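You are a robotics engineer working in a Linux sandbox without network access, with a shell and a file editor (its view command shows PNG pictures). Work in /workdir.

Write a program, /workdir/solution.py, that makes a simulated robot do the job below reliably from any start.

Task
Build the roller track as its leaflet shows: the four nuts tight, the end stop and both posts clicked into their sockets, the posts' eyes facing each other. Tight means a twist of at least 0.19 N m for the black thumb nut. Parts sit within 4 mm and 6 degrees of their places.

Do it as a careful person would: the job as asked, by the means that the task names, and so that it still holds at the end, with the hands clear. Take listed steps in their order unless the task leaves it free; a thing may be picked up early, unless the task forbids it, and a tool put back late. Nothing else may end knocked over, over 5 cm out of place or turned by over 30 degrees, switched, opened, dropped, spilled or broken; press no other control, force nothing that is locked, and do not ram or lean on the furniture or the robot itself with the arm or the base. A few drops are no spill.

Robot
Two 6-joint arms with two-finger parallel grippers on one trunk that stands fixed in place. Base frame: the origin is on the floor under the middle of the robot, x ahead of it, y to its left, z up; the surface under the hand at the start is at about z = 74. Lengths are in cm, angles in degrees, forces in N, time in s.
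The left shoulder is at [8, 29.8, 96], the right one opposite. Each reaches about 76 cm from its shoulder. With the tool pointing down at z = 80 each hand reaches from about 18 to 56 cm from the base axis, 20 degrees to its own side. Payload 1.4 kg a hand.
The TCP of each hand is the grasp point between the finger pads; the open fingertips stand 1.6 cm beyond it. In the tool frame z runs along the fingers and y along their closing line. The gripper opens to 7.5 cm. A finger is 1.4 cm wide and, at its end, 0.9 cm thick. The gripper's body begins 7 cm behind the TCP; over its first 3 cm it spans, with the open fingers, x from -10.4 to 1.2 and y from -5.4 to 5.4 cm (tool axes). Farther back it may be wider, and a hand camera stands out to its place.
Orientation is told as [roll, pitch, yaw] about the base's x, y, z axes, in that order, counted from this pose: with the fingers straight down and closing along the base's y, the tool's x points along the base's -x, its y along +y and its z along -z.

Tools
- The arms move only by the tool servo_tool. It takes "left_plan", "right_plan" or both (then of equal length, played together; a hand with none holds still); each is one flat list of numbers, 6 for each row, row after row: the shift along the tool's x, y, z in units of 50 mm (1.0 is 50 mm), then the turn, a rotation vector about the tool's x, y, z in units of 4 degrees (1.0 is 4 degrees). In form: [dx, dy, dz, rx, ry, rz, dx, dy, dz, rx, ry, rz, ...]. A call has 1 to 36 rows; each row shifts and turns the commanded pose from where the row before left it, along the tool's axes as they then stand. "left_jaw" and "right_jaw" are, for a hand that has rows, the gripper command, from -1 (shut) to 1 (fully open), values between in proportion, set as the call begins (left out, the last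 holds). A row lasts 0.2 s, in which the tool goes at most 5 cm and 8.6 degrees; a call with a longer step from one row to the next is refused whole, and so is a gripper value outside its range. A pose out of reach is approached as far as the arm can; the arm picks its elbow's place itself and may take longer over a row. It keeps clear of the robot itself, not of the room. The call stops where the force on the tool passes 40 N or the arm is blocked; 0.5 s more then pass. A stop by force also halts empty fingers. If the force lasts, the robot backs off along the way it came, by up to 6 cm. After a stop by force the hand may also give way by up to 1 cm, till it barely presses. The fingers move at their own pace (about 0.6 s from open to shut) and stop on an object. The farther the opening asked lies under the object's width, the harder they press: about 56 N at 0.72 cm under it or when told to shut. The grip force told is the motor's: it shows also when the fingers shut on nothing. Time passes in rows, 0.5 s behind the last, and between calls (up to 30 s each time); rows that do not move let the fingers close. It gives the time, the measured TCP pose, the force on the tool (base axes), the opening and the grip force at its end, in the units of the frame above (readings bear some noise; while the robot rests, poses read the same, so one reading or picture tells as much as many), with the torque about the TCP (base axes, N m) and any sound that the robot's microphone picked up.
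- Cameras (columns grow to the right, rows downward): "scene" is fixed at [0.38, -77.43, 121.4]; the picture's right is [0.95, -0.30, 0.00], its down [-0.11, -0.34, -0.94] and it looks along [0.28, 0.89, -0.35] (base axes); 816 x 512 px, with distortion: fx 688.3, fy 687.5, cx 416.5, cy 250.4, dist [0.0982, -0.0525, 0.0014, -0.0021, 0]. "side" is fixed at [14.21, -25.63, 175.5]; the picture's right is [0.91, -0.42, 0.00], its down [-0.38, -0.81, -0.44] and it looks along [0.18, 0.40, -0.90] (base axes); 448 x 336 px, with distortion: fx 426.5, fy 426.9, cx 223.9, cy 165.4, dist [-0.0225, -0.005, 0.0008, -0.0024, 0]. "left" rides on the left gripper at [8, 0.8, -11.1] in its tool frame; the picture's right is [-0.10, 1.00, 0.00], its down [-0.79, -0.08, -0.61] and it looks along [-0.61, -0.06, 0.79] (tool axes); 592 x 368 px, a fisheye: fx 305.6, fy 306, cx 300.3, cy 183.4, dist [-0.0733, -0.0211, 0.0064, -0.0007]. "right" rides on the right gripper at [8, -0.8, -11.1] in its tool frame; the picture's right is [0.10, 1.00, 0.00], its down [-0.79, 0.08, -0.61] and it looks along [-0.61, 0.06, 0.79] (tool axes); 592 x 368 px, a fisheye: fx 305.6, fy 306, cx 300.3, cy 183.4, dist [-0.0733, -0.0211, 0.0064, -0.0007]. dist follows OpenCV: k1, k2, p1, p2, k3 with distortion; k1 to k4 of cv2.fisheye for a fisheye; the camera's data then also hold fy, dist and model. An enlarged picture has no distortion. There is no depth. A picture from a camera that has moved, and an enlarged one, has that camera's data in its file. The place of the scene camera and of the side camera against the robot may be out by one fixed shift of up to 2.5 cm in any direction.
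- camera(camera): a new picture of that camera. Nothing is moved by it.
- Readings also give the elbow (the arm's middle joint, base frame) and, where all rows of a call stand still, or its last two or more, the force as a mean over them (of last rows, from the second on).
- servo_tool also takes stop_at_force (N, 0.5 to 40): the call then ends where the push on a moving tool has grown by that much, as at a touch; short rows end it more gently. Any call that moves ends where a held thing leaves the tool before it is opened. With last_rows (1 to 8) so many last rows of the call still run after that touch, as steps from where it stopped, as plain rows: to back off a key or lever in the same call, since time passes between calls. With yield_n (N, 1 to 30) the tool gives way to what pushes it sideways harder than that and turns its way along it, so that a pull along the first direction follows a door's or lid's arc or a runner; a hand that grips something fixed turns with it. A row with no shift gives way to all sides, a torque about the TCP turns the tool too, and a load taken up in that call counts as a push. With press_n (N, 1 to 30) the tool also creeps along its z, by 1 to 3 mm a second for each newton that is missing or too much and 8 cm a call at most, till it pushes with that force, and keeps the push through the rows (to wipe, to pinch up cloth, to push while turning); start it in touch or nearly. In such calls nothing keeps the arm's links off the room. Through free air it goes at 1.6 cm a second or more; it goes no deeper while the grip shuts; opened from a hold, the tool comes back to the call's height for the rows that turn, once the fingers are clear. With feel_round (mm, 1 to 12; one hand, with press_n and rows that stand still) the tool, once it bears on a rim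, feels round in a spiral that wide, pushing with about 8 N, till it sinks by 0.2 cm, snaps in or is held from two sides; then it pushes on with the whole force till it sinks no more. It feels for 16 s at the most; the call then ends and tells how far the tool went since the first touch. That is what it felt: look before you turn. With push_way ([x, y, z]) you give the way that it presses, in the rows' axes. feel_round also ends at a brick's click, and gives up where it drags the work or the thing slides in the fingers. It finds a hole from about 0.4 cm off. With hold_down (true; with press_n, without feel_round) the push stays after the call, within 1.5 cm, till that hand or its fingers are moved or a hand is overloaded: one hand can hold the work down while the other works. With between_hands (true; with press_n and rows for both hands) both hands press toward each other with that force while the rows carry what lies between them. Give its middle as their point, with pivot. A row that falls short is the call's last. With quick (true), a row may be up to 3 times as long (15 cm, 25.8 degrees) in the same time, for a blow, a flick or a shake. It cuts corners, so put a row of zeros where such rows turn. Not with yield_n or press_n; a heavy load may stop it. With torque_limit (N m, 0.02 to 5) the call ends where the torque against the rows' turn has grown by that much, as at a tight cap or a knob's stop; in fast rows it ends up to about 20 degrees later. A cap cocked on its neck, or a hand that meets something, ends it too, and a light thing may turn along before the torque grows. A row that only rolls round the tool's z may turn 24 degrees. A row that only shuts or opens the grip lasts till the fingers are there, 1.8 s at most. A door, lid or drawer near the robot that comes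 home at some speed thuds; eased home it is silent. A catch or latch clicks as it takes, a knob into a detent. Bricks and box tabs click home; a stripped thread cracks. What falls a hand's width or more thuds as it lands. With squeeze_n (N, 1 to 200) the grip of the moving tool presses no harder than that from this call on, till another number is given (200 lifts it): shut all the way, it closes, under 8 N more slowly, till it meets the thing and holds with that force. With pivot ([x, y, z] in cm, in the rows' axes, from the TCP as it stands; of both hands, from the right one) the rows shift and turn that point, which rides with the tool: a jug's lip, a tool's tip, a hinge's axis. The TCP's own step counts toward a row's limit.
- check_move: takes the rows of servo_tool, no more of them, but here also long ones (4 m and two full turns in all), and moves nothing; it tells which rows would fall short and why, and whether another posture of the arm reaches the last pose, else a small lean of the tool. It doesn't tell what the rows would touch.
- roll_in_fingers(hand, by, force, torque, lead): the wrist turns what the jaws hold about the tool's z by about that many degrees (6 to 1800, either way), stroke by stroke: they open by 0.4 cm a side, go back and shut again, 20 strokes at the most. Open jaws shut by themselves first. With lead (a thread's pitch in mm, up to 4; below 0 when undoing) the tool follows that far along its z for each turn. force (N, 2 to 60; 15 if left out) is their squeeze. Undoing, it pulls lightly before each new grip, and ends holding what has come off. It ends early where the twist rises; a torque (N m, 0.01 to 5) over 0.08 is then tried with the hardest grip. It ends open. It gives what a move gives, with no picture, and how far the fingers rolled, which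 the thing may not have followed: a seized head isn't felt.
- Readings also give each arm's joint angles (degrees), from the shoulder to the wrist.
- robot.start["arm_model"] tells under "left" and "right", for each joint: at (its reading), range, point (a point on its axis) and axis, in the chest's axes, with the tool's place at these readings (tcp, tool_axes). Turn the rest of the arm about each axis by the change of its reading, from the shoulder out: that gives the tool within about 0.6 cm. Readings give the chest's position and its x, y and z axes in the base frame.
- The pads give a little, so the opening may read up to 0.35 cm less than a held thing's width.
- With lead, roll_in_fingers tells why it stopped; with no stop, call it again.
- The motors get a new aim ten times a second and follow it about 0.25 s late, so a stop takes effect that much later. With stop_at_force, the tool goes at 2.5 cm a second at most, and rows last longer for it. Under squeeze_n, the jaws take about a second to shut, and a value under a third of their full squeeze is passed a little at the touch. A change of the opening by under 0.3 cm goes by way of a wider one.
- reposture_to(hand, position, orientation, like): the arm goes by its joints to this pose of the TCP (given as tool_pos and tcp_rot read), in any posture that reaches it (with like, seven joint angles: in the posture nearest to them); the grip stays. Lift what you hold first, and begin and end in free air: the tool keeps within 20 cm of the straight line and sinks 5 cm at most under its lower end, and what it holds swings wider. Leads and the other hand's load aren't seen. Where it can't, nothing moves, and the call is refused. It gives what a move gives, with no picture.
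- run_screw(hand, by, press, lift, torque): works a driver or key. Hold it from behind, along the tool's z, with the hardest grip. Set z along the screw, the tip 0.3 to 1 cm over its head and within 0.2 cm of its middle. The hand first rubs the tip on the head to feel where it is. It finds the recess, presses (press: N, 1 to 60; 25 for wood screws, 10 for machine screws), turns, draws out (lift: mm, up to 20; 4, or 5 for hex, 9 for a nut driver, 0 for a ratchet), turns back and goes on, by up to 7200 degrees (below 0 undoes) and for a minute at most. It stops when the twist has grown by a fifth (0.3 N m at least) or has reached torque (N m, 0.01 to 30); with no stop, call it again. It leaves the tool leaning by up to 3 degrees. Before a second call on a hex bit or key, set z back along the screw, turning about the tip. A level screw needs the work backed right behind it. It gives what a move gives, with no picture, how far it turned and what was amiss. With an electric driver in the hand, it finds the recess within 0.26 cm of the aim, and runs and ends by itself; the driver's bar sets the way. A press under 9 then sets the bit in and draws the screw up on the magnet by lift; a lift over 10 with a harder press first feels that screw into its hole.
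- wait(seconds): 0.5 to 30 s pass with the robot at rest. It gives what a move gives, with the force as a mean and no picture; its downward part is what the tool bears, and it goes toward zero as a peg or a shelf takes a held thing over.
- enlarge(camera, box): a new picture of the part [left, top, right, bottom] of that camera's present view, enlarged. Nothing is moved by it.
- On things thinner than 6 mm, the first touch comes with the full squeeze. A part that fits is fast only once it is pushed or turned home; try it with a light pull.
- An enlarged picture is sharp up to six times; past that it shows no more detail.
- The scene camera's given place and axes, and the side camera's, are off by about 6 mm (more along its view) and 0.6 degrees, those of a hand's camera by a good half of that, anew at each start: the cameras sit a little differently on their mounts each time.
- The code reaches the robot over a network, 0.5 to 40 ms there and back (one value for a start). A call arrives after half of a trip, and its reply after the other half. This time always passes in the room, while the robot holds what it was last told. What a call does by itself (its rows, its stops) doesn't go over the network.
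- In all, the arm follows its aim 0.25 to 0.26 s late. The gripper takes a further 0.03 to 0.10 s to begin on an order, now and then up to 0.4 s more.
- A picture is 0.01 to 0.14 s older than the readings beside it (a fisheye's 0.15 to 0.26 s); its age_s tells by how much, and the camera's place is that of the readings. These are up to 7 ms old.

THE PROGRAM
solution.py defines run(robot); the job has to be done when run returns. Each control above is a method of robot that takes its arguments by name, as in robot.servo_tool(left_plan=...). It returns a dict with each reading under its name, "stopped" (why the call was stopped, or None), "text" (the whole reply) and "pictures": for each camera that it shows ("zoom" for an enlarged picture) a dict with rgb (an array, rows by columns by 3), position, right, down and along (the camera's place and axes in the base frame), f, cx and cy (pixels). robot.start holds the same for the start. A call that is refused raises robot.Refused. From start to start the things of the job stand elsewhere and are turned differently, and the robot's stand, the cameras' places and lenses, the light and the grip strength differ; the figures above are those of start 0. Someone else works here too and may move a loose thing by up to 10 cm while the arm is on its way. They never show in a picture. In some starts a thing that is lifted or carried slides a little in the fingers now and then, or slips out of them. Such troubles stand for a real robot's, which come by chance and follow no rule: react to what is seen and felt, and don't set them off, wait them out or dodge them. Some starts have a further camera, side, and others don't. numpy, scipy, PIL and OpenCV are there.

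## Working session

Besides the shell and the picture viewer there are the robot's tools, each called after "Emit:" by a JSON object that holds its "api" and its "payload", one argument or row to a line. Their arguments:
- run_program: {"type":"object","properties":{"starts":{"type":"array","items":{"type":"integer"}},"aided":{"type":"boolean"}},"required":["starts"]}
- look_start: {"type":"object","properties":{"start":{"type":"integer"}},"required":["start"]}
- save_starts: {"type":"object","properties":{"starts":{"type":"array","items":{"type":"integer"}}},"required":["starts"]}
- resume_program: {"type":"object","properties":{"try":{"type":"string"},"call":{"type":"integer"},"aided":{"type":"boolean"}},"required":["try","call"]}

Start 0 reads:
clock: 0.0
left_tool_pos: [28.74, 27.42, 97.3]
left_tcp_rot: [0.4, -0.5, -0.5]
left_ft_force: [-0.2, -0.4, 0.4]
left_torque: [0.02, -0.02, -0.02]
left_width: 7.52
left_grip_force: 0.0
left_joint angles: [5.8, -0.2, 0.0, 106.4, 73.4, 90.5, 5.3]
left_elbow: [7.86, 30.09, 122.56]
right_tool_pos: [29.61, -39.83, 97.03]
right_tcp_rot: [-0.2, 0.7, -0.5]
right_ft_force: [1.0, 0.0, 0.3]
right_torque: [0.03, 0.01, 0.02]
right_width: 7.5
right_grip_force: 0.0
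right_joint angles: [-19.2, 6.0, 0.0, 100.6, 74.0, 90.5, -18.6]
right_elbow: [10.58, -31.64, 122.42]
chest position: [0.01, 0.01, 95.98]
chest axes: [[1.0, 0.0004, 0.0], [-0.0004, 1.0, 0.0], [0.0, 0.0, 1.0]]
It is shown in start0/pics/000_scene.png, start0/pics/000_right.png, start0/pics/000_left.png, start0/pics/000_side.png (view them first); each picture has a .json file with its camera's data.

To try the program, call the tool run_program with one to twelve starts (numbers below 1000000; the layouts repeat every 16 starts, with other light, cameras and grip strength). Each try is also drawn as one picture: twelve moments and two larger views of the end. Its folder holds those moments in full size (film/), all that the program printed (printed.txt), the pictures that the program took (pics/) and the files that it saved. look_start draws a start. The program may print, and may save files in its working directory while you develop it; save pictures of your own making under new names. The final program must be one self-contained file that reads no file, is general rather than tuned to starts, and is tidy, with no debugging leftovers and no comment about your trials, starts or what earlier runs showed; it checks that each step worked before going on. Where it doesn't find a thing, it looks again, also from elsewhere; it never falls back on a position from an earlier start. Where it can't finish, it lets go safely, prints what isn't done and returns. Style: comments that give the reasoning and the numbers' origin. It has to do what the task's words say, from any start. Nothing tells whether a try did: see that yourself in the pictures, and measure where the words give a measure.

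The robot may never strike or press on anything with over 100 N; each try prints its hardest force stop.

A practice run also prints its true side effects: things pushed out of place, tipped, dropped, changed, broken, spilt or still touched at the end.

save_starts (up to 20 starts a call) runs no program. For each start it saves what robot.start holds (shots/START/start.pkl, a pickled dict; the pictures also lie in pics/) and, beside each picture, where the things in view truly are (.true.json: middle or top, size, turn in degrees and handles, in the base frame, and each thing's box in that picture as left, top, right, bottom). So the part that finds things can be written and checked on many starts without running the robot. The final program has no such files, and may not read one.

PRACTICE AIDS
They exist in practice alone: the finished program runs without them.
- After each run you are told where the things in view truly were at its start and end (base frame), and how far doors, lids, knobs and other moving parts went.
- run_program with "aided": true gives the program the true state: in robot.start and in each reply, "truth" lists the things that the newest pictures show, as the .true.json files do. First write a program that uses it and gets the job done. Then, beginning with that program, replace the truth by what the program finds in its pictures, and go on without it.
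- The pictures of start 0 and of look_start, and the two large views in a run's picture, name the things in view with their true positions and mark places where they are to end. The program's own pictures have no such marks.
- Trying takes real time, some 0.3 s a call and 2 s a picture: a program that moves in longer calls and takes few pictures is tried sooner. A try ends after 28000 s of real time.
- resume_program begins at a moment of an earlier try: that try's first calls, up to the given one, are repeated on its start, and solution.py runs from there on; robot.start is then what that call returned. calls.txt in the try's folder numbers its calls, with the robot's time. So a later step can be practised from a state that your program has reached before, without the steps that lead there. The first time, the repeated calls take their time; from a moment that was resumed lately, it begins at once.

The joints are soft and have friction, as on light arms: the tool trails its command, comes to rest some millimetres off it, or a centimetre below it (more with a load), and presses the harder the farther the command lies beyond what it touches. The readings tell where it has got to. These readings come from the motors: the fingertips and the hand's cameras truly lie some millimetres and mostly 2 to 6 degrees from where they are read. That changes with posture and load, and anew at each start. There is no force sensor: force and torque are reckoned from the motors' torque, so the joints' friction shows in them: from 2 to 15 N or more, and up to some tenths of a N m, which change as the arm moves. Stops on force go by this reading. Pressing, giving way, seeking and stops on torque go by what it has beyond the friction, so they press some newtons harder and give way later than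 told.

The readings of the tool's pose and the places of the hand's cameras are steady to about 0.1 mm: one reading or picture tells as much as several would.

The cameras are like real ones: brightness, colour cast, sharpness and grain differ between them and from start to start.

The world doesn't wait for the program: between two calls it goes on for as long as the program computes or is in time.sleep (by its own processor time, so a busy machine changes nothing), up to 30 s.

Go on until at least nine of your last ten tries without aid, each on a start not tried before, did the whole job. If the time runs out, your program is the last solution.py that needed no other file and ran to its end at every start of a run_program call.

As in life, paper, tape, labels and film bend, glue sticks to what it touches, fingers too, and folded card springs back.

```bash
cd /workdir; ls -laR . | head -60; nproc; free -g; python3 -c "import cv2, scipy, numpy; print(cv2.__version__, scipy.__version__, numpy.__version__)"
```

```text
.:
total 16
drwxr-xr-x  4 agent agent 4096 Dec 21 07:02 .
drwxr-xr-x 22 root  root  4096 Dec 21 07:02 ..
drwxr-xr-x  2 agent agent 4096 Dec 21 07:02 pics
drwxr-xr-x  3 agent agent 4096 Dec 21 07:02 start0

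./pics:
total 8
drwxr-xr-x 2 agent agent 4096 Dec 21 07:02 .
drwxr-xr-x 4 agent agent 4096 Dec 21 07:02 ..

./start0:
total 12
drwxr-xr-x 3 agent agent 4096 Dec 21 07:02 .
drwxr-xr-x 4 agent agent 4096 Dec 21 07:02 ..
drwxr-xr-x 2 agent agent 4096 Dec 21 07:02 pics

./start0/pics:
total 1400
drwxr-xr-x 2 agent agent   4096 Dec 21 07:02 .
drwxr-xr-x 3 agent agent   4096 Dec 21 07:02 ..
-rw-r--r-- 1 agent agent    274 Jan  1  1970 000_left.json
-rw-r--r-- 1 agent agent 324448 Jan  1  1970 000_left.png
-rw-r--r-- 1 agent agent    274 Jan  1  1970 000_right.json
-rw-r--r-- 1 agent agent 304064 Jan  1  1970 000_right.png
-rw-r--r-- 1 agent agent    273 Jan  1  1970 000_scene.json
-rw-r--r-- 1 agent agent 533908 Jan  1  1970 000_scene.png
-rw-r--r-- 1 agent agent    274 Jan  1  1970 000_side.json
-rw-r--r-- 1 agent agent 233911 Jan  1  1970 000_side.png
2
               total        used        free      shared  buff/cache   available
Mem:               3           0           3           0           0           3
Swap:              0           0           0
4.12.0 1.16.1 2.3.5
```

View /workdir/start0/pics/000_scene.png

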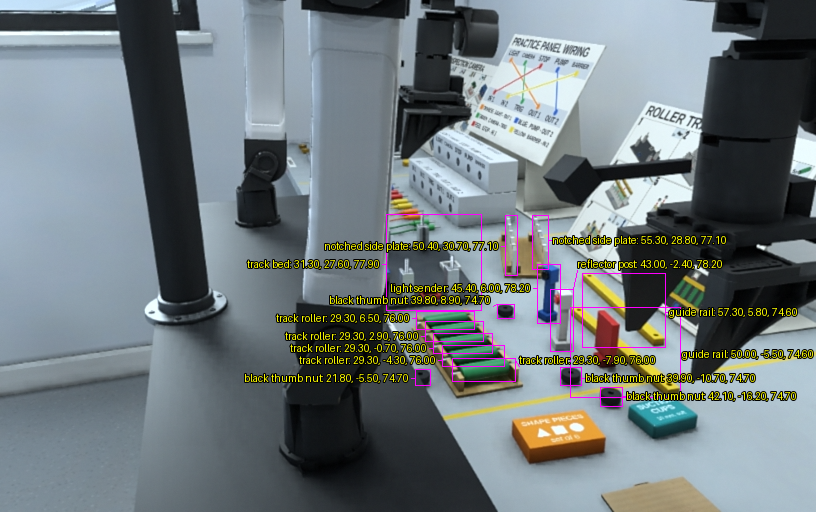

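View /workdir/start0/pics/000_right.png

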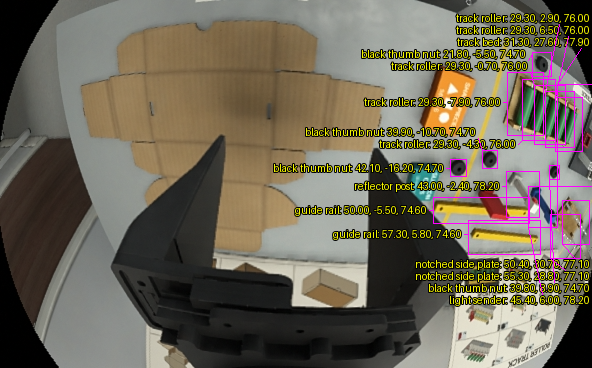

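View /workdir/start0/pics/000_left.png

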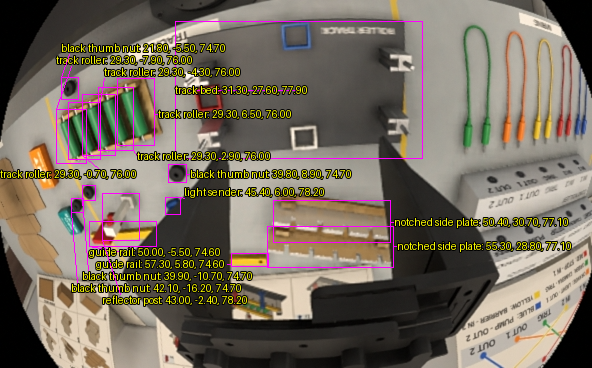

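View /workdir/start0/pics/000_side.png

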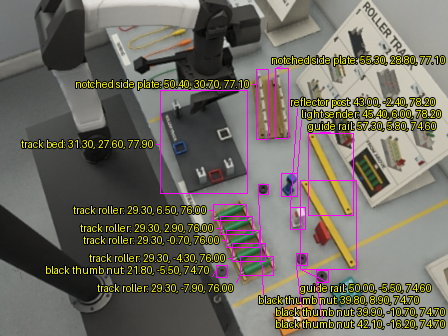

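Emit:
{"api": "save_starts", "payload": {
  "starts": [0,1,2,3,4,5,6,7,8,9,10,11,12,13,14,15]
}}

```text
shots/0: start.pkl, pics/000_scene.true.json, pics/000_right.true.json, pics/000_left.true.json, pics/000_side.true.json
shots/1: start.pkl, pics/000_scene.true.json, pics/000_right.true.json, pics/000_left.true.json, pics/000_side.true.json
shots/2: start.pkl, pics/000_scene.true.json, pics/000_right.true.json, pics/000_left.true.json, pics/000_side.true.json
shots/3: start.pkl, pics/000_scene.true.json, pics/000_right.true.json, pics/000_left.true.json, pics/000_side.true.json
shots/4: start.pkl, pics/000_scene.true.json, pics/000_right.true.json, pics/000_left.true.json, pics/000_side.true.json
shots/5: start.pkl, pics/000_scene.true.json, pics/000_right.true.json, pics/000_left.true.json, pics/000_side.true.json
shots/6: start.pkl, pics/000_scene.true.json, pics/000_right.true.json, pics/000_left.true.json, pics/000_side.true.json
shots/7: start.pkl, pics/000_scene.true.json, pics/000_right.true.json, pics/000_left.true.json, pics/000_side.true.json
shots/8: start.pkl, pics/000_scene.true.json, pics/000_right.true.json, pics/000_left.true.json, pics/000_side.true.json
shots/9: start.pkl, pics/000_scene.true.json, pics/000_right.true.json, pics/000_left.true.json, pics/000_side.true.json
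shots/10: start.pkl, pics/000_scene.true.json, pics/000_right.true.json, pics/000_left.true.json, pics/000_side.true.json
shots/11: start.pkl, pics/000_scene.true.json, pics/000_right.true.json, pics/000_left.true.json, pics/000_side.true.json
shots/12: start.pkl, pics/000_scene.true.json, pics/000_right.true.json, pics/000_left.true.json, pics/000_side.true.json
shots/13: start.pkl, pics/000_scene.true.json, pics/000_right.true.json, pics/000_left.true.json, pics/000_side.true.json
shots/14: start.pkl, pics/000_scene.true.json, pics/000_right.true.json, pics/000_left.true.json, pics/000_side.true.json
shots/15: start.pkl, pics/000_scene.true.json, pics/000_right.true.json, pics/000_left.true.json, pics/000_side.true.json
```

```bash
cd /workdir; cat start0/pics/*.json; echo; ls -R shots | head -40; df -h .; pip list 2>/dev/null | head -50; which gcc g++ cc
```

```text
{"position": [20.7, 28.13, 108.32], "right": [0.1045, 0.9945, 0.0073], "down": [0.7817, -0.0866, 0.6176], "along": [0.6149, -0.0588, -0.7864], "f": 305.6, "cx": 300.3, "cy": 183.4, "fy": 306.0, "dist": [-0.0733, -0.0211, 0.0064, -0.0007], "model": "fisheye", "age_s": 0.182}{"position": [21.69, -40.53, 108.19], "right": [-0.0892, 0.996, -0.0037], "down": [0.7956, 0.0735, 0.6013], "along": [0.5992, 0.0506, -0.799], "f": 305.6, "cx": 300.3, "cy": 183.4, "fy": 306.0, "dist": [-0.0733, -0.0211, 0.0064, -0.0007], "model": "fisheye", "age_s": 0.212}{"position": [0.38, -77.43, 121.4], "right": [0.9534, -0.3016, 0.0], "down": [-0.1064, -0.3364, -0.9357], "along": [0.2823, 0.8921, -0.3528], "f": 688.3, "cx": 416.5, "cy": 250.4, "fy": 687.5, "dist": [0.0982, -0.0525, 0.0014, -0.0021, 0], "model": "radial", "age_s": 0.11}{"position": [14.21, -25.63, 175.5], "right": [0.9074, -0.4203, 0.0], "down": [-0.3774, -0.8148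, -0.4401], "along": [0.185, 0.3994, -0.8979], "f": 426.5, "cx": 223.9, "cy": 165.4, "fy": 426.9, "dist": [-0.0225, -0.005, 0.0008, -0.0024, 0], "model": "radial", "age_s": 0.123}
shots:
0
1
10
11
12
13
14
15
2
3
4
5
6
7
8
9

shots/0:
pics
start.pkl

shots/0/pics:
000_left.json
000_left.png
000_left.true.json
000_right.json
000_right.png
000_right.true.json
000_scene.json
000_scene.png
000_scene.true.json
000_side.json
000_side.png
000_side.true.json

shots/1:
pics
start.pkl

Filesystem      Size  Used Avail Use% Mounted on
/dev/vda        252G  1.4G   80G   2% /which: no gcc in (/usr/local/sbin:/usr/local/bin:/usr/sbin:/usr/bin:/sbin:/bin)
which: no g++ in (/usr/local/sbin:/usr/local/bin:/usr/sbin:/usr/bin:/sbin:/bin)
which: no cc in (/usr/local/sbin:/usr/local/bin:/usr/sbin:/usr/bin:/sbin:/bin)
```

```bash
cd /workdir; mkdir -p tmp; python3 -c "
import json,glob,pickle,cv2,numpy as np
for s in range(16):
    T={}
    for f in glob.glob(f'shots/{s}/pics/*.true.json'):
        for t in json.load(open(f))['things']:
            T[(t['name'],tuple(t['centre']))]=t
    st=pickle.load(open(f'shots/{s}/start.pkl','rb'))
    print('==',s,st['left_tool_pos'],st['right_tool_pos'],st['chest position'],list(st['pictures']))
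    for k in sorted(T): print('  ',k[0],k[1],T[k]['yaw'], T[k]['size'] if s==0 or 'stop' in k[0] else '')
" | head -150
python3 -c "
import cv2,numpy as np
ims=[cv2.imread(f'/workdir/shots/{s}/pics/000_side.png') for s in range(16)]
ims=[i if i is not None else np.zeros((336,448,3),np.uint8) for i in ims]
cv2.imwrite('/workdir/tmp/m.png',np.vstack([np.hstack(ims[r*4:r*4+4]) for r in range(4)]))
"
```

```text
== 0 [28.74, 27.42, 97.3] [29.61, -39.83, 97.03] [0.01, 0.01, 95.98] ['scene', 'right', 'left', 'side']
   black thumb nut (21.8, -5.5, 74.7) -131.0 [2.5, 2.5, 1.4]
   black thumb nut (39.8, 8.9, 74.7) 82.0 [2.5, 2.5, 1.4]
   black thumb nut (39.9, -10.7, 74.7) -100.0 [2.5, 2.5, 1.4]
   black thumb nut (42.1, -16.2, 74.7) -91.0 [2.5, 2.5, 1.4]
   guide rail (50.0, -5.5, 74.6) -90.0 [23.6, 1.6, 1.2]
   guide rail (57.3, 5.8, 74.6) -96.0 [23.6, 1.6, 1.2]
   light sender (45.4, 6.0, 78.2) 102.0 [2.2, 2.3, 8.4]
   notched side plate (50.4, 30.7, 77.1) -111.0 [19.8, 0.6, 4.6]
   notched side plate (55.3, 28.8, 77.1) -111.0 [19.8, 0.6, 4.6]
   reflector post (43.0, -2.4, 78.2) -102.0 [2.2, 2.3, 8.4]
   track bed (31.3, 27.6, 77.9) -95.0 [25.0, 16.0, 7.8]
   track roller (29.3, -7.9, 76.0) -90.0 [2.0, 2.0, 8.4]
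   track roller (29.3, -4.3, 76.0) -90.0 [2.0, 2.0, 8.4]
   track roller (29.3, -0.7, 76.0) -90.0 [2.0, 2.0, 8.4]
   track roller (29.3, 2.9, 76.0) -90.0 [2.0, 2.0, 8.4]
   track roller (29.3, 6.5, 76.0) -90.0 [2.0, 2.0, 8.4]
== 1 [32.04, 23.13, 103.12] [29.04, -41.04, 97.34] [-0.0, -0.01, 96.01] ['scene', 'right', 'left', 'side']
   black thumb nut (41.1, 11.2, 74.7) -69.0 
   black thumb nut (48.2, -11.5, 74.7) 85.0 
   black thumb nut (55.5, -16.2, 74.7) 92.0 
   black thumb nut (57.5, 2.1, 74.7) -31.0 
   guide rail (61.7, -4.5, 74.6) -91.0 
   guide rail (67.2, -9.8, 74.6) -94.0 
   light sender (48.3, -4.6, 78.2) 26.0 
   notched side plate (57.0, 21.1, 77.1) -91.0 
   notched side plate (62.2, 21.0, 77.1) -91.0 
   reflector post (68.8, 32.8, 78.2) 125.0 
   track bed (43.9, 29.2, 77.9) -93.0 
   track roller (38.8, 2.6, 76.0) -83.0 
   track roller (39.2, -1.0, 76.0) -83.0 
   track roller (39.7, -4.5, 76.0) -83.0 
   track roller (40.1, -8.1, 76.0) -83.0 
   track roller (40.6, -11.7, 76.0) -83.0 
== 2 [31.51, 36.14, 99.88] [30.88, -36.67, 97.08] [-0.02, -0.0, 95.99] ['scene', 'right', 'left', 'side']
   black thumb nut (33.3, -7.6, 74.7) 103.0 
   black thumb nut (45.5, 4.1, 74.7) 36.0 
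   black thumb nut (50.3, 44.9, 74.7) 158.0 
   black thumb nut (57.1, 28.2, 74.7) 37.0 
   guide rail (53.2, 2.1, 74.6) 93.0 
   guide rail (58.2, 8.5, 74.6) -87.0 
   light sender (56.7, 23.6, 78.2) 83.0 
   notched side plate (46.7, 31.0, 77.1) -90.0 
   notched side plate (51.9, 31.0, 77.1) -90.0 
   reflector post (42.4, 14.3, 78.2) -72.0 
   track bed (33.9, 32.3, 77.9) -95.0 
   track roller (31.0, -1.8, 76.0) -91.0 
   track roller (31.0, 1.8, 76.0) -91.0 
   track roller (31.1, 5.4, 76.0) -91.0 
   track roller (31.1, 9.0, 76.0) -91.0 
   track roller (31.1, 12.6, 76.0) -91.0 
== 3 [24.04, 31.49, 101.42] [27.21, 3.26, 97.46] [0.0, -0.0, 96.0] ['scene', 'right', 'left', 'side']
   black thumb nut (20.4, 5.2, 74.7) -171.0 
   black thumb nut (22.4, 22.5, 74.7) -41.0 
   black thumb nut (22.5, -11.8, 74.7) -129.0 
   black thumb nut (58.4, 21.6, 74.7) 124.0 
   guide rail (50.5, -10.6, 74.6) -2.0 
   guide rail (54.7, 6.8, 74.6) 120.0 
   light sender (32.5, 19.0, 78.2) -160.0 
   notched side plate (50.2, 37.5, 77.1) -108.0 
   notched side plate (55.1, 35.9, 77.1) -108.0 
   reflector post (44.0, 20.0, 78.2) -4.0 
   track bed (34.3, 36.5, 77.9) 91.0 
   track roller (29.2, -2.2, 76.0) -93.0 
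   track roller (29.3, 1.4, 76.0) -93.0 
   track roller (29.5, 5.0, 76.0) -93.0 
   track roller (29.7, 8.6, 76.0) -93.0 
   track roller (29.8, 12.2, 76.0) -93.0 
== 4 [31.13, 24.5, 97.29] [28.78, -41.4, 97.18] [-0.0, -0.01, 96.01] ['scene', 'right', 'left', 'side']
   black thumb nut (31.9, -9.8, 74.7) -114.0 
   black thumb nut (32.0, 19.3, 74.7) 167.0 
   black thumb nut (45.4, -14.8, 74.7) -32.0 
   black thumb nut (55.4, 8.8, 74.7) -49.0 
   guide rail (62.9, 1.6, 74.6) -85.0 
   guide rail (67.2, 1.0, 74.6) -90.0 
   light sender (53.6, -7.6, 78.2) -113.0 
   notched side plate (59.2, 30.0, 77.1) -92.0 
   notched side plate (64.4, 29.8, 77.1) -92.0 
   reflector post (35.8, -14.8, 78.2) 65.0 
   track bed (44.6, 27.1, 77.9) -90.0 
   track roller (41.0, -8.5, 76.0) -96.0 
   track roller (41.4, -4.9, 76.0) -96.0 
   track roller (41.7, -1.3, 76.0) -96.0 
   track roller (42.1, 2.3, 76.0) -96.0 
   track roller (42.4, 5.8, 76.0) -96.0 
== 5 [32.17, 23.11, 97.37] [29.47, -40.2, 97.19] [0.0, 0.02, 96.0] ['scene', 'right', 'left', 'side']
   black thumb nut (31.7, 5.0, 74.7) 135.0 
   black thumb nut (34.1, 13.2, 74.7) 100.0 
   black thumb nut (40.3, 12.4, 74.7) 127.0 
   black thumb nut (50.5, -14.1, 74.7) -140.0 
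   guide rail (59.7, 0.3, 74.6) -74.0 
   guide rail (68.0, 13.3, 74.6) 97.0 
   light sender (48.5, -8.9, 78.2) -15.0 
   notched side plate (56.8, 24.9, 77.1) -92.0 
   notched side plate (62.0, 24.7, 77.1) -92.0 
   reflector post (67.1, -7.9, 78.2) -155.0 
   track bed (43.3, 34.0, 77.9) -81.0 
   track roller (39.3, -7.9, 76.0) -90.0 
   track roller (39.3, -4.3, 76.0) -90.0 
   track roller (39.3, -0.7, 76.0) -90.0 
   track roller (39.3, 2.9, 76.0) -90.0 
   track roller (39.3, 6.5, 76.0) -90.0 
== 6 [30.67, 13.22, 97.35] [25.8, -46.24, 97.23] [0.0, -0.01, 96.0] ['scene', 'right', 'left', 'side']
   black thumb nut (39.9, -5.0, 74.7) -19.0 
   black thumb nut (40.7, -25.6, 74.7) -154.0 
   black thumb nut (48.1, -2.0, 74.7) 89.0 
   black thumb nut (50.4, -24.8, 74.7) -98.0 
   guide rail (52.4, -9.0, 74.6) -90.0 
   guide rail (58.1, -9.3, 74.6) -89.0 
   light sender (40.3, -13.7, 78.2) 154.0 
   notched side plate (49.3, 18.7, 77.1) -100.0 
   notched side plate (54.5, 17.8, 77.1) -100.0 
   reflector post (42.2, -18.9, 78.2) 72.0 
   track bed (34.1, 14.6, 77.9) -91.0 
   track roller (27.6, -18.0, 76.0) -97.0 
   track roller (28.0, -14.4, 76.0) -97.0 
   track roller (28.4, -10.8, 76.0) -97.0 
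   track roller (28.9, -7.2, 76.0) -97.0 
   track roller (29.3, -3.7, 76.0) -97.0 
== 7 [34.08, 20.05, 97.31] [27.67, -43.47, 97.03] [0.02, 0.0, 96.0] ['scene', 'right', 'left', 'side']
   black thumb nut (34.6, -16.8, 74.7) 29.0 
   black thumb nut (38.1, 0.0, 74.7) -168.0 
   black thumb nut (45.3, -13.1, 74.7) 173.0 
   black thumb nut (55.9, 30.0, 74.7) -93.0 
   guide rail (52.2, -9.0, 74.6) -83.0 
   guide rail (58.2, -6.2, 74.6) -84.0 
   light sender (43.4, 2.0, 78.2) 156.0 
   notched side plate (45.1, 19.0, 77.1) -88.0 
   notched side plate (50.3, 19.2, 77.1) -88.0 
   reflector post (57.0, 11.5, 78.2) -95.0 
   track bed (32.1, 19.2, 77.9) -85.0 
   track roller (26.3, -15.8, 76.0) -92.0 
   track roller (26.5, -12.2, 76.0) -92.0 
   track roller (26.6, -8.6, 76.0) -92.0 
   track roller (26.7, -5.0, 76.0) -92.0 
   track roller (26.8, -1.4, 76.0) -92.0 
== 8 [26.37, 29.68, 97.27] [30.84, -36.9, 97.02] [0.01, 0.01, 96.0] ['scene', 'right', 'left', 'side']
   black thumb nut (34.5, -11.3, 74.7) 138.0 
   black thumb nut (39.9, -1.7, 74.7) -27.0 
   black thumb nut (49.0, -17.6, 74.7) -68.0 
   black thumb nut (53.3, 26.2, 74.7) 145.0 
   guide rail (46.3, 0.7, 74.6) -89.0 
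   guide rail (53.7, -0.8, 74.6) -92.0 
   light sender (33.9, -6.2, 78.2) -126.0 
   notched side plate (42.3, 25.9, 77.1) -93.0 
   notched side plate (47.5, 25.6, 77.1) -93.0 
   reflector post (33.6, 8.1, 78.2) 8.0 
   track bed (29.9, 24.7, 77.9) -88.0 
   track roller (21.9, -8.1, 76.0) -93.0 
   track roller (22.1, -4.5, 76.0) -93.0 Exception ignored on flushing sys.stdout:
BrokenPipeError: [Errno 32] Broken pipe
```

View /workdir/tmp/m.png

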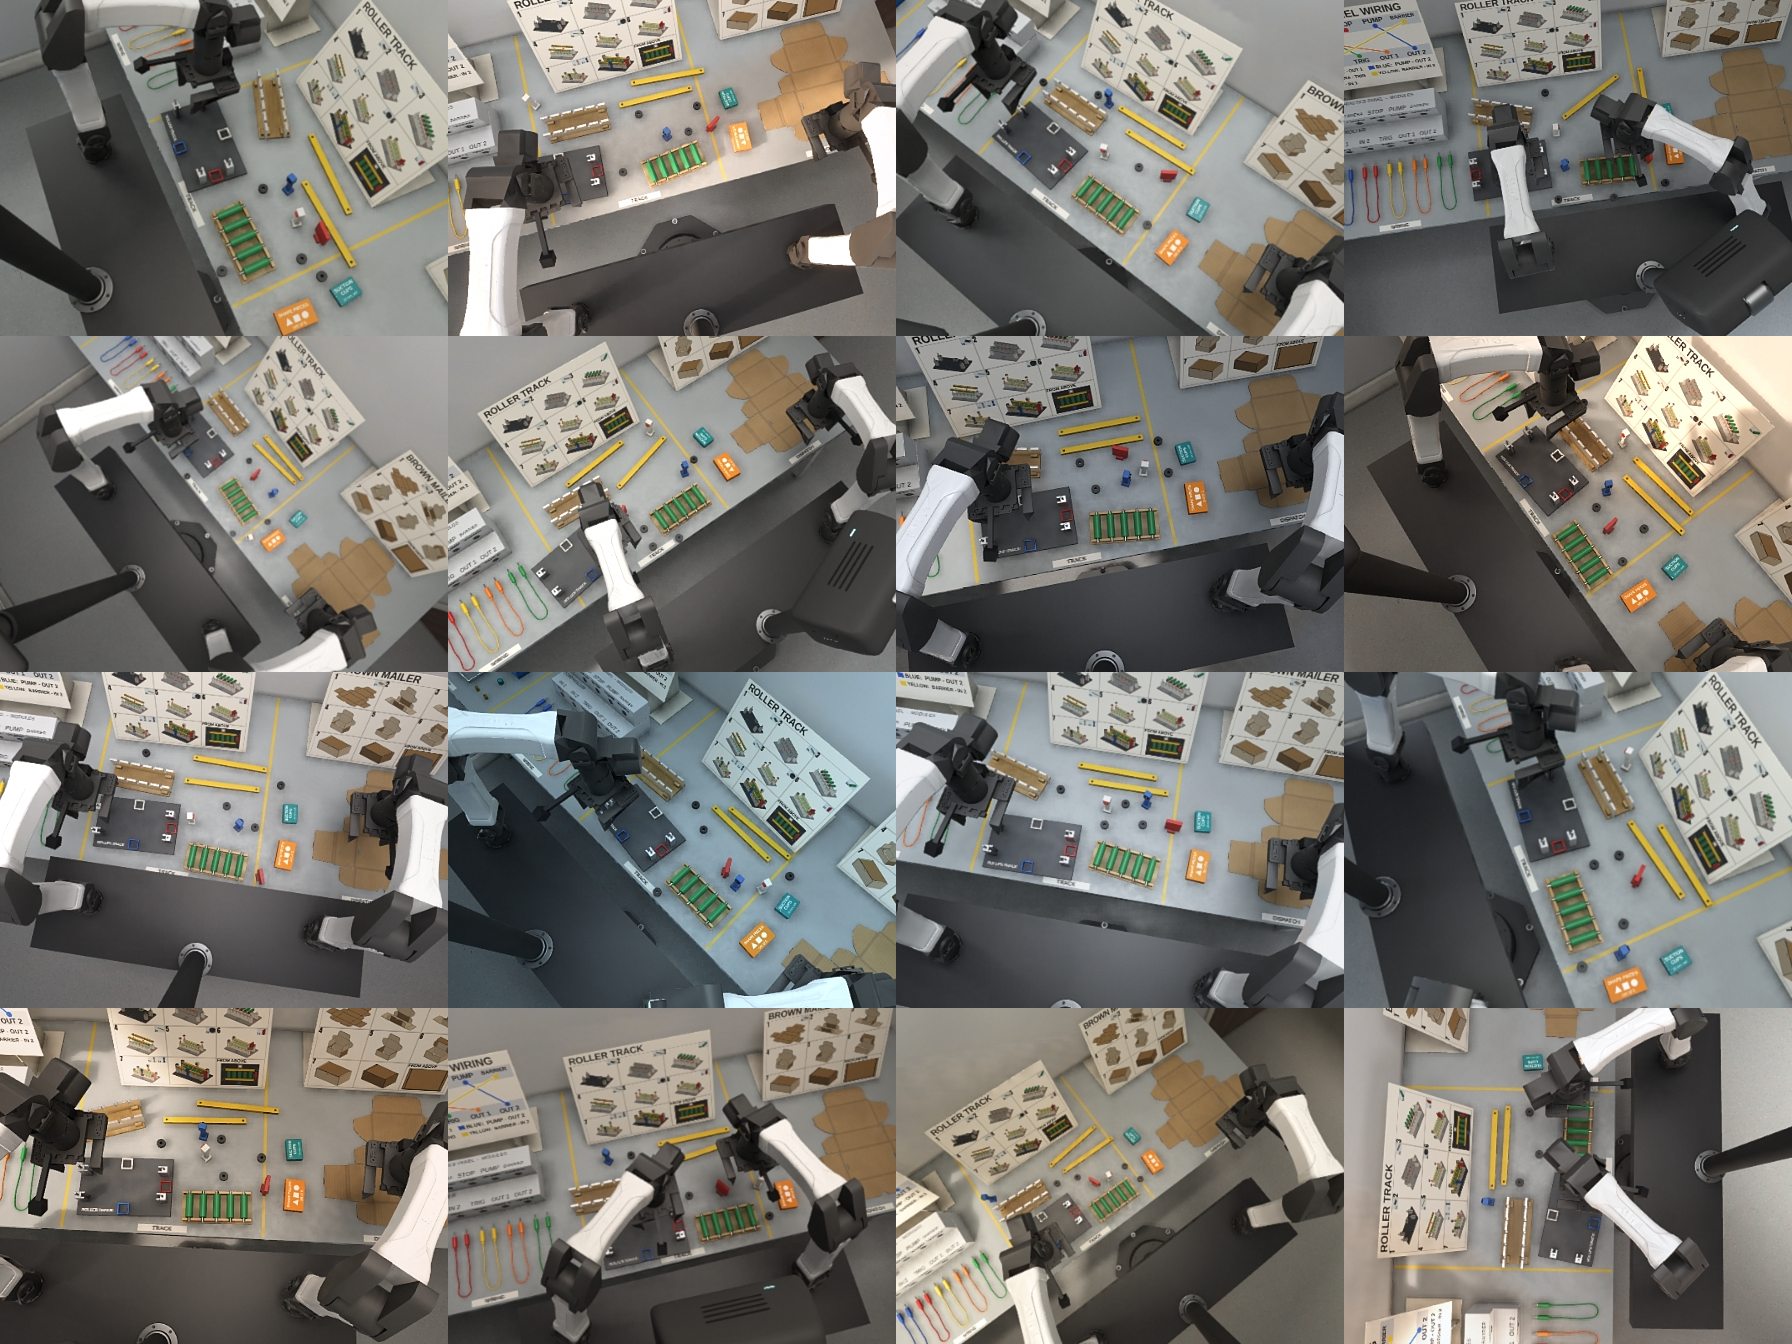

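```bash
cd /workdir; python3 -c "
import json,glob,pickle,cv2,numpy as np
for s in range(8,16):
    T={}
    for f in glob.glob(f'shots/{s}/pics/*.true.json'):
        for t in json.load(open(f))['things']:
            T[(t['name'],tuple(t['centre']))]=t
    st=pickle.load(open(f'shots/{s}/start.pkl','rb'))
    print('==',s,st['left_tool_pos'],st['right_tool_pos'],st['chest position'],list(st['pictures']))
    for k in sorted(T): 
        if 'roller' not in k[0]: print('  ',k[0],k[1],T[k]['yaw'],end=';')
    print([ (k[1],T[k]['yaw']) for k in sorted(T) if 'roller' in k[0]][2])
"
cat > solution.py <<'EOF'
import numpy as np, cv2
def run(robot):
    def sv(r,name):
        for c,p in r['pictures'].items():
            print(name,c,p['rgb'].shape,{k:v for k,v in p.items() if k!='rgb'})
    for box in ([140,0,280,90],[140,0,210,50],[195,0,265,50],[150,30,220,85],[205,30,275,85], [90,120,190,190],[110,80,180,125],[185,160,255,210],[185,85,270,160],[250,185,280,215]):
        r=robot.enlarge(camera='side',box=box); sv(r,str(box))
    print(r['text'])
    print([m for m in dir(robot) if not m.startswith('_')])
EOF
```

```text
== 8 [26.37, 29.68, 97.27] [30.84, -36.9, 97.02] [0.01, 0.01, 96.0] ['scene', 'right', 'left', 'side']
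   black thumb nut (34.5, -11.3, 74.7) 138.0;   black thumb nut (39.9, -1.7, 74.7) -27.0;   black thumb nut (49.0, -17.6, 74.7) -68.0;   black thumb nut (53.3, 26.2, 74.7) 145.0;   guide rail (46.3, 0.7, 74.6) -89.0;   guide rail (53.7, -0.8, 74.6) -92.0;   light sender (33.9, -6.2, 78.2) -126.0;   notched side plate (42.3, 25.9, 77.1) -93.0;   notched side plate (47.5, 25.6, 77.1) -93.0;   reflector post (33.6, 8.1, 78.2) 8.0;   track bed (29.9, 24.7, 77.9) -88.0;((22.3, -0.9, 76.0), -93.0)
== 9 [25.63, 9.89, 101.16] [23.99, -48.28, 97.25] [-0.0, -0.0, 96.0] ['scene', 'right', 'left', 'side']
   black thumb nut (27.2, -8.2, 74.7) -176.0;   black thumb nut (50.5, -4.1, 74.7) 51.0;   black thumb nut (54.9, 3.4, 74.7) 102.0;   black thumb nut (57.7, -31.7, 74.7) 152.0;   guide rail (57.8, -12.7, 74.6) -93.0;   guide rail (61.9, -16.5, 74.6) -89.0;   light sender (44.2, -22.5, 78.2) 92.0;   notched side plate (50.8, 20.1, 77.1) -88.0;   notched side plate (56.0, 20.3, 77.1) -88.0;   reflector post (48.7, -28.4, 78.2) -112.0;   track bed (37.8, 10.5, 77.9) -96.0;((34.8, -16.8, 76.0), -91.0)
== 10 [31.62, 23.7, 101.11] [29.04, -41.4, 97.04] [-0.0, -0.02, 96.01] ['scene', 'right', 'left', 'side']
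   black thumb nut (44.8, 0.9, 74.7) -87.0;   black thumb nut (46.7, -9.8, 74.7) -63.0;   black thumb nut (52.1, -4.0, 74.7) 174.0;   black thumb nut (53.4, 15.5, 74.7) -101.0;   guide rail (57.4, -4.0, 74.6) -90.0;   guide rail (61.9, 0.1, 74.6) -91.0;   light sender (53.0, -9.9, 78.2) 68.0;   notched side plate (53.3, 30.4, 77.1) -107.0;   notched side plate (58.2, 28.9, 77.1) -107.0;   reflector post (49.7, 0.8, 78.2) -98.0;   track bed (35.5, 19.5, 77.9) -89.0;((34.7, -6.6, 76.0), -98.0)
== 11 [31.66, 10.82, 97.34] [25.26, -46.89, 97.15] [-0.02, 0.0, 95.99] ['scene', 'right', 'left', 'side']
   black thumb nut (30.2, -29.2, 74.7) 10.0;   black thumb nut (42.9, -8.0, 74.7) 29.0;   black thumb nut (43.1, -24.3, 74.7) -7.0;   black thumb nut (49.7, -8.3, 74.7) -119.0;   guide rail (57.8, -12.6, 74.6) -84.0;   guide rail (63.7, -16.7, 74.6) -88.0;   light sender (39.3, -30.2, 78.2) -88.0;   notched side plate (52.9, 11.8, 77.1) -89.0;   notched side plate (58.1, 11.9, 77.1) -89.0;   reflector post (63.3, 15.0, 78.2) -144.0;   track bed (37.7, 10.5, 77.9) -97.0;((33.5, -16.4, 76.0), -94.0)
== 12 [29.35, 16.29, 102.85] [27.21, -44.21, 100.57] [0.02, 0.0, 95.99] ['scene', 'right', 'left', 'side']
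   black thumb nut (36.7, -12.3, 74.7) -108.0;   black thumb nut (42.5, -22.5, 74.7) -87.0;   black thumb nut (45.3, 5.6, 74.7) -164.0;   black thumb nut (47.4, -11.1, 74.7) -150.0;   guide rail (52.9, -6.2, 74.6) -88.0;   guide rail (57.6, -15.3, 74.6) -93.0;   light sender (48.2, -6.1, 78.2) -102.0;   notched side plate (48.6, 20.2, 77.1) -72.0;   notched side plate (53.5, 21.8, 77.1) -72.0;   reflector post (42.1, -7.2, 78.2) 137.0;   track bed (32.6, 13.9, 77.9) -88.0;((28.2, -10.9, 76.0), -88.0)
== 13 [27.15, 4.0, 97.34] [33.48, -21.07, 97.29] [-0.01, -0.02, 95.99] ['scene', 'right', 'left', 'side']
   black thumb nut (27.2, -29.7, 74.7) 50.0;   black thumb nut (38.8, -7.8, 74.7) 50.0;   black thumb nut (44.2, -28.9, 74.7) 64.0;   black thumb nut (55.9, 6.8, 74.7) -2.0;   guide rail (52.2, -17.0, 74.6) -83.0;   guide rail (57.8, -13.9, 74.6) -90.0;   light sender (55.6, 14.1, 78.2) 48.0;   notched side plate (42.0, 17.1, 77.1) -91.0;   notched side plate (47.2, 17.0, 77.1) -91.0;   reflector post (37.3, -29.0, 78.2) 59.0;   track bed (30.4, 8.3, 77.9) -90.0;((28.2, -16.9, 76.0), -90.0)
== 14 [32.18, 23.24, 97.31] [28.35, -42.54, 99.62] [0.01, 0.01, 96.01] ['scene', 'right', 'left', 'side']
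   black thumb nut (39.7, -13.6, 74.7) -155.0;   black thumb nut (47.3, -11.8, 74.7) -28.0;   black thumb nut (54.6, 5.4, 74.7) -145.0;   black thumb nut (57.3, 13.1, 74.7) -77.0;   guide rail (59.6, -3.0, 74.6) -90.0;   guide rail (66.0, -0.2, 74.6) -83.0;   light sender (66.9, 36.2, 78.2) -24.0;   notched side plate (56.4, 27.2, 77.1) -94.0;   notched side plate (61.5, 26.8, 77.1) -94.0;   reflector post (47.1, -4.4, 78.2) -9.0;   track bed (43.9, 24.3, 77.9) -89.0;((39.3, -0.7, 76.0), -90.0)
== 15 [26.53, 6.41, 97.36] [29.93, -14.93, 97.34] [-0.0, -0.01, 96.0] ['scene', 'right', 'left', 'side']
   black thumb nut (35.5, -24.8, 74.7) -46.0;   black thumb nut (42.8, -3.7, 74.7) 118.0;   black thumb nut (46.0, -16.4, 74.7) 139.0;   black thumb nut (48.3, 4.7, 74.7) -152.0;   guide rail (52.7, -6.3, 74.6) -91.0;   guide rail (56.3, -5.0, 74.6) -91.0;   light sender (56.9, 10.5, 78.2) -100.0;   notched side plate (46.2, 19.2, 77.1) -92.0;   notched side plate (51.4, 19.0, 77.1) -92.0;   reflector post (26.8, -24.1, 78.2) -86.0;   track bed (32.3, 15.2, 77.9) -100.0;((31.5, -10.9, 76.0), -92.0)
```

Emit:
{"api": "run_program", "payload": {
  "starts": [8],
  "aided": true
}}

```text
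start 8: the program ran to its end; ended at 0 s after 10 calls; force stops 0; side effects: none; picture: runs/002_start8/film.png
truly, at the start (base frame, cm): track bed middle [29.9, 24.7, 77.9], turned -88.0 degrees; notched side plate middle [42.3, 25.9, 77.1], turned -93.0 degrees; guide rail middle [46.3, 0.7, 74.6], turned -89.0 degrees; notched side plate middle [47.5, 25.6, 77.1], turned -93.0 degrees; guide rail middle [53.7, -0.8, 74.6], turned -92.0 degrees; track roller middle [22.7, 6.3, 76.0], turned -93.0 degrees; track roller middle [22.5, 2.7, 76.0], turned -93.0 degrees; track roller middle [22.3, -0.9, 76.0], turned -93.0 degrees; track roller middle [22.1, -4.5, 76.0], turned -93.0 degrees; track roller middle [21.9, -8.1, 76.0], turned -93.0 degrees; black thumb nut middle [34.5, -11.3, 74.7], turned 138.0 degrees; black thumb nut middle [49.0, -17.6, 74.7], turned -68.0 degrees; black thumb nut middle [53.3, 26.2, 74.7], turned 145.0 degrees; black thumb nut middle [39.9, -1.7, 74.7], turned -27.0 degrees; light sender middle [33.9, -6.2, 78.2], turned -126.0 degrees; reflector post middle [33.6, 8.1, 78.2], turned 8.0 degrees
truly, at the end (base frame, cm): track bed middle [29.9, 24.7, 77.9], turned -88.0 degrees; notched side plate middle [42.3, 25.9, 77.1], turned -93.0 degrees; guide rail middle [46.3, 0.7, 74.6], turned -89.0 degrees; notched side plate middle [47.5, 25.6, 77.1], turned -93.0 degrees; guide rail middle [53.7, -0.8, 74.6], turned -92.0 degrees; track roller middle [22.7, 6.3, 76.0], turned -93.0 degrees; track roller middle [22.5, 2.7, 76.0], turned -93.0 degrees; track roller middle [22.3, -0.9, 76.0], turned -93.0 degrees; track roller middle [22.1, -4.5, 76.0], turned -93.0 degrees; track roller middle [21.9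, -8.1, 76.0], turned -93.0 degrees; black thumb nut middle [34.5, -11.3, 74.7], turned 138.0 degrees; black thumb nut middle [49.0, -17.6, 74.7], turned -68.0 degrees; black thumb nut middle [53.3, 26.2, 74.7], turned 145.0 degrees; black thumb nut middle [39.9, -1.7, 74.7], turned -27.0 degrees; light sender middle [33.9, -6.2, 78.2], turned -126.0 degrees; reflector post middle [33.6, 8.1, 78.2], turned 8.0 degrees
 3) {'position': array([ 13.82,  -4.53, 178.33]), 'right': array([ 0.1437, -0.9896,  0.    ]), 'down': array([-0.9764, -0.1418, -0.163 ]), 'along': array([ 0.1613,  0.0234, -0.9866]), 'f': 2155.9, 'cx': 535.8, 'cy': 1064.1, 'age_s': 0.065}
[195, 0, 265, 50] zoom (333, 448, 3) {'position': array([ 13.82,  -4.53, 178.33]), 'right': array([ 0.1437, -0.9896,  0.    ]), 'down': array([-0.9764, -0.1418, -0.163 ]), 'along': array([ 0.1613,  0.0234, -0.9866]), 'f': 2153.4, 'cx': 183.5, 'cy': 1063.3, 'age_s': 0.075}
[150, 30, 220, 85] zoom (333, 448, 3) {'position': array([ 13.82,  -4.53, 178.33]), 'right': array([ 0.1437, -0.9896,  0.    ]), 'down': array([-0.9764, -0.1418, -0.163 ]), 'along': array([ 0.1613,  0.0234, -0.9866]), 'f': 2031.7, 'cx': 457.2, 'cy': 815.0, 'age_s': 0.075}
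[205, 30, 275, 85] zoom (333, 448, 3) {'position': array([ 13.82,  -4.53, 178.33]), 'right': array([ 0.1437, -0.9896,  0.    ]), 'down': array([-0.9764, -0.1418, -0.163 ]), 'along': array([ 0.1613,  0.0234, -0.9866]), 'f': 2025.5, 'cx': 126.2, 'cy': 813.5, 'age_s': 0.095}
[90, 120, 190, 190] zoom (333, 448, 3) {'position': array([ 13.82,  -4.53, 178.33]), 'right': array([ 0.1437, -0.9896,  0.    ]), 'down': array([-0.9764, -0.1418, -0.163 ]), 'along': array([ 0.1613,  0.0234, -0.9866]), 'f': 1514.6, 'cx': 599.3, 'cy': 213.0, 'age_s': 0.105}
[110, 80, 180, 125] zoom (333, 448, 3) {'position': array([ 13.82,  -4.53, 178.33]), 'right': array([ 0.1437, -0.9896,  0.    ]), 'down': array([-0.9764, -0.1418, -0.163 ]), 'along': array([ 0.1613,  0.0234, -0.9866]), 'f': 2161.1, 'cx': 727.7, 'cy': 568.4, 'age_s': 0.115}
[185, 160, 255, 210] zoom (333, 448, 3) {'position': array([ 13.82,  -4.53, 178.33]), 'right': array([ 0.1437, -0.9896,  0.    ]), 'down': array([-0.9764, -0.1418, -0.163 ]), 'along': array([ 0.1613,  0.0234, -0.9866]), 'f': 2166.3, 'cx': 248.7, 'cy': 41.1, 'age_s': 0.058}
[185, 85, 270, 160] zoom (333, 448, 3) {'position': array([ 13.82,  -4.53, 178.33]), 'right': array([ 0.1437, -0.9896,  0.    ]), 'down': array([-0.9764, -0.1418, -0.163 ]), 'along': array([ 0.1613,  0.0234, -0.9866]), 'f': 1499.3, 'cx': 207.5, 'cy': 356.5, 'age_s': 0.078}
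[250, 185, 280, 215] zoom (333, 448, 3) {'position': array([ 13.82,  -4.53, 178.33]), 'right': array([ 0.1437, -0.9896,  0.    ]), 'down': array([-0.9764, -0.1418, -0.163 ]), 'along': array([ 0.1613,  0.0234, -0.9866]), 'f': 3760.9, 'cx': -233.2, 'cy': -217.9, 'age_s': 0.088}
11.10 times; it has an f, cx and cy of its own
['Refused', 'start']
```

```bash
cd /workdir; ls -R runs/002_start8; cat runs/002_start8/calls.txt; tail -5 runs/002_start8/printed.txt; cat > mont.py <<'EOF'
import sys,cv2,numpy as np
def mont(files,cols,out,scale=1.0):
    ims=[cv2.imread(f) if isinstance(f,str) else f for f in files]
    if scale!=1: ims=[cv2.resize(i,None,fx=scale,fy=scale,interpolation=cv2.INTER_CUBIC if scale>1 else cv2.INTER_AREA) for i in ims]
    h=max(i.shape[0] for i in ims); w=max(i.shape[1] for i in ims)
    rows=(len(ims)+cols-1)//cols
    M=np.zeros((rows*h,cols*w,3),np.uint8)
    for k,i in enumerate(ims):
        r,c=divmod(k,cols); M[r*h:r*h+i.shape[0],c*w:c*w+i.shape[1]]=i
        if isinstance(files[k],str): cv2.putText(M,files[k].split('/')[-1][:-4],(c*w+3,r*h+14),0,0.45,(0,255,255),1)
    cv2.imwrite(out,M)
if __name__=='__main__':
    mont(sys.argv[3:],int(sys.argv[1]),'/workdir/tmp/m.png',float(sys.argv[2]))
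EOF
python3 mont.py 3 1.3 $(ls runs/002_start8/pics/*zoom*.png | tail -9)
```

```text
runs/002_start8:
calls.txt
film
film.png
pics
printed.txt
solution.py

runs/002_start8/film:
00_0s.png
01_0s.png
02_0s.png
03_0s.png
04_0s.png
05_0s.png
06_0s.png
07_0s.png
08_0s.png
09_0s.png
10_0s.png
11_0s.png

runs/002_start8/pics:
000_left.json
000_left.png
000_right.json
000_right.png
000_scene.json
000_scene.png
000_side.json
000_side.png
001_zoom.json
001_zoom.png
002_zoom.json
002_zoom.png
003_zoom.json
003_zoom.png
004_zoom.json
004_zoom.png
005_zoom.json
005_zoom.png
006_zoom.json
006_zoom.png
007_zoom.json
007_zoom.png
008_zoom.json
008_zoom.png
009_zoom.json
009_zoom.png
010_zoom.json
010_zoom.png
1 0.1 s enlarge
2 0.1 s enlarge
3 0.1 s enlarge
4 0.1 s enlarge
5 0.1 s enlarge
6 0.1 s enlarge
7 0.1 s enlarge
8 0.1 s enlarge
9 0.1 s enlarge
10 0.2 s enlarge
[185, 160, 255, 210] zoom (333, 448, 3) {'position': array([ 13.82,  -4.53, 178.33]), 'right': array([ 0.1437, -0.9896,  0.    ]), 'down': array([-0.9764, -0.1418, -0.163 ]), 'along': array([ 0.1613,  0.0234, -0.9866]), 'f': 2166.3, 'cx': 248.7, 'cy': 41.1, 'age_s': 0.058}
[185, 85, 270, 160] zoom (333, 448, 3) {'position': array([ 13.82,  -4.53, 178.33]), 'right': array([ 0.1437, -0.9896,  0.    ]), 'down': array([-0.9764, -0.1418, -0.163 ]), 'along': array([ 0.1613,  0.0234, -0.9866]), 'f': 1499.3, 'cx': 207.5, 'cy': 356.5, 'age_s': 0.078}
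[250, 185, 280, 215] zoom (333, 448, 3) {'position': array([ 13.82,  -4.53, 178.33]), 'right': array([ 0.1437, -0.9896,  0.    ]), 'down': array([-0.9764, -0.1418, -0.163 ]), 'along': array([ 0.1613,  0.0234, -0.9866]), 'f': 3760.9, 'cx': -233.2, 'cy': -217.9, 'age_s': 0.088}
11.10 times; it has an f, cx and cy of its own
['Refused', 'start']
```

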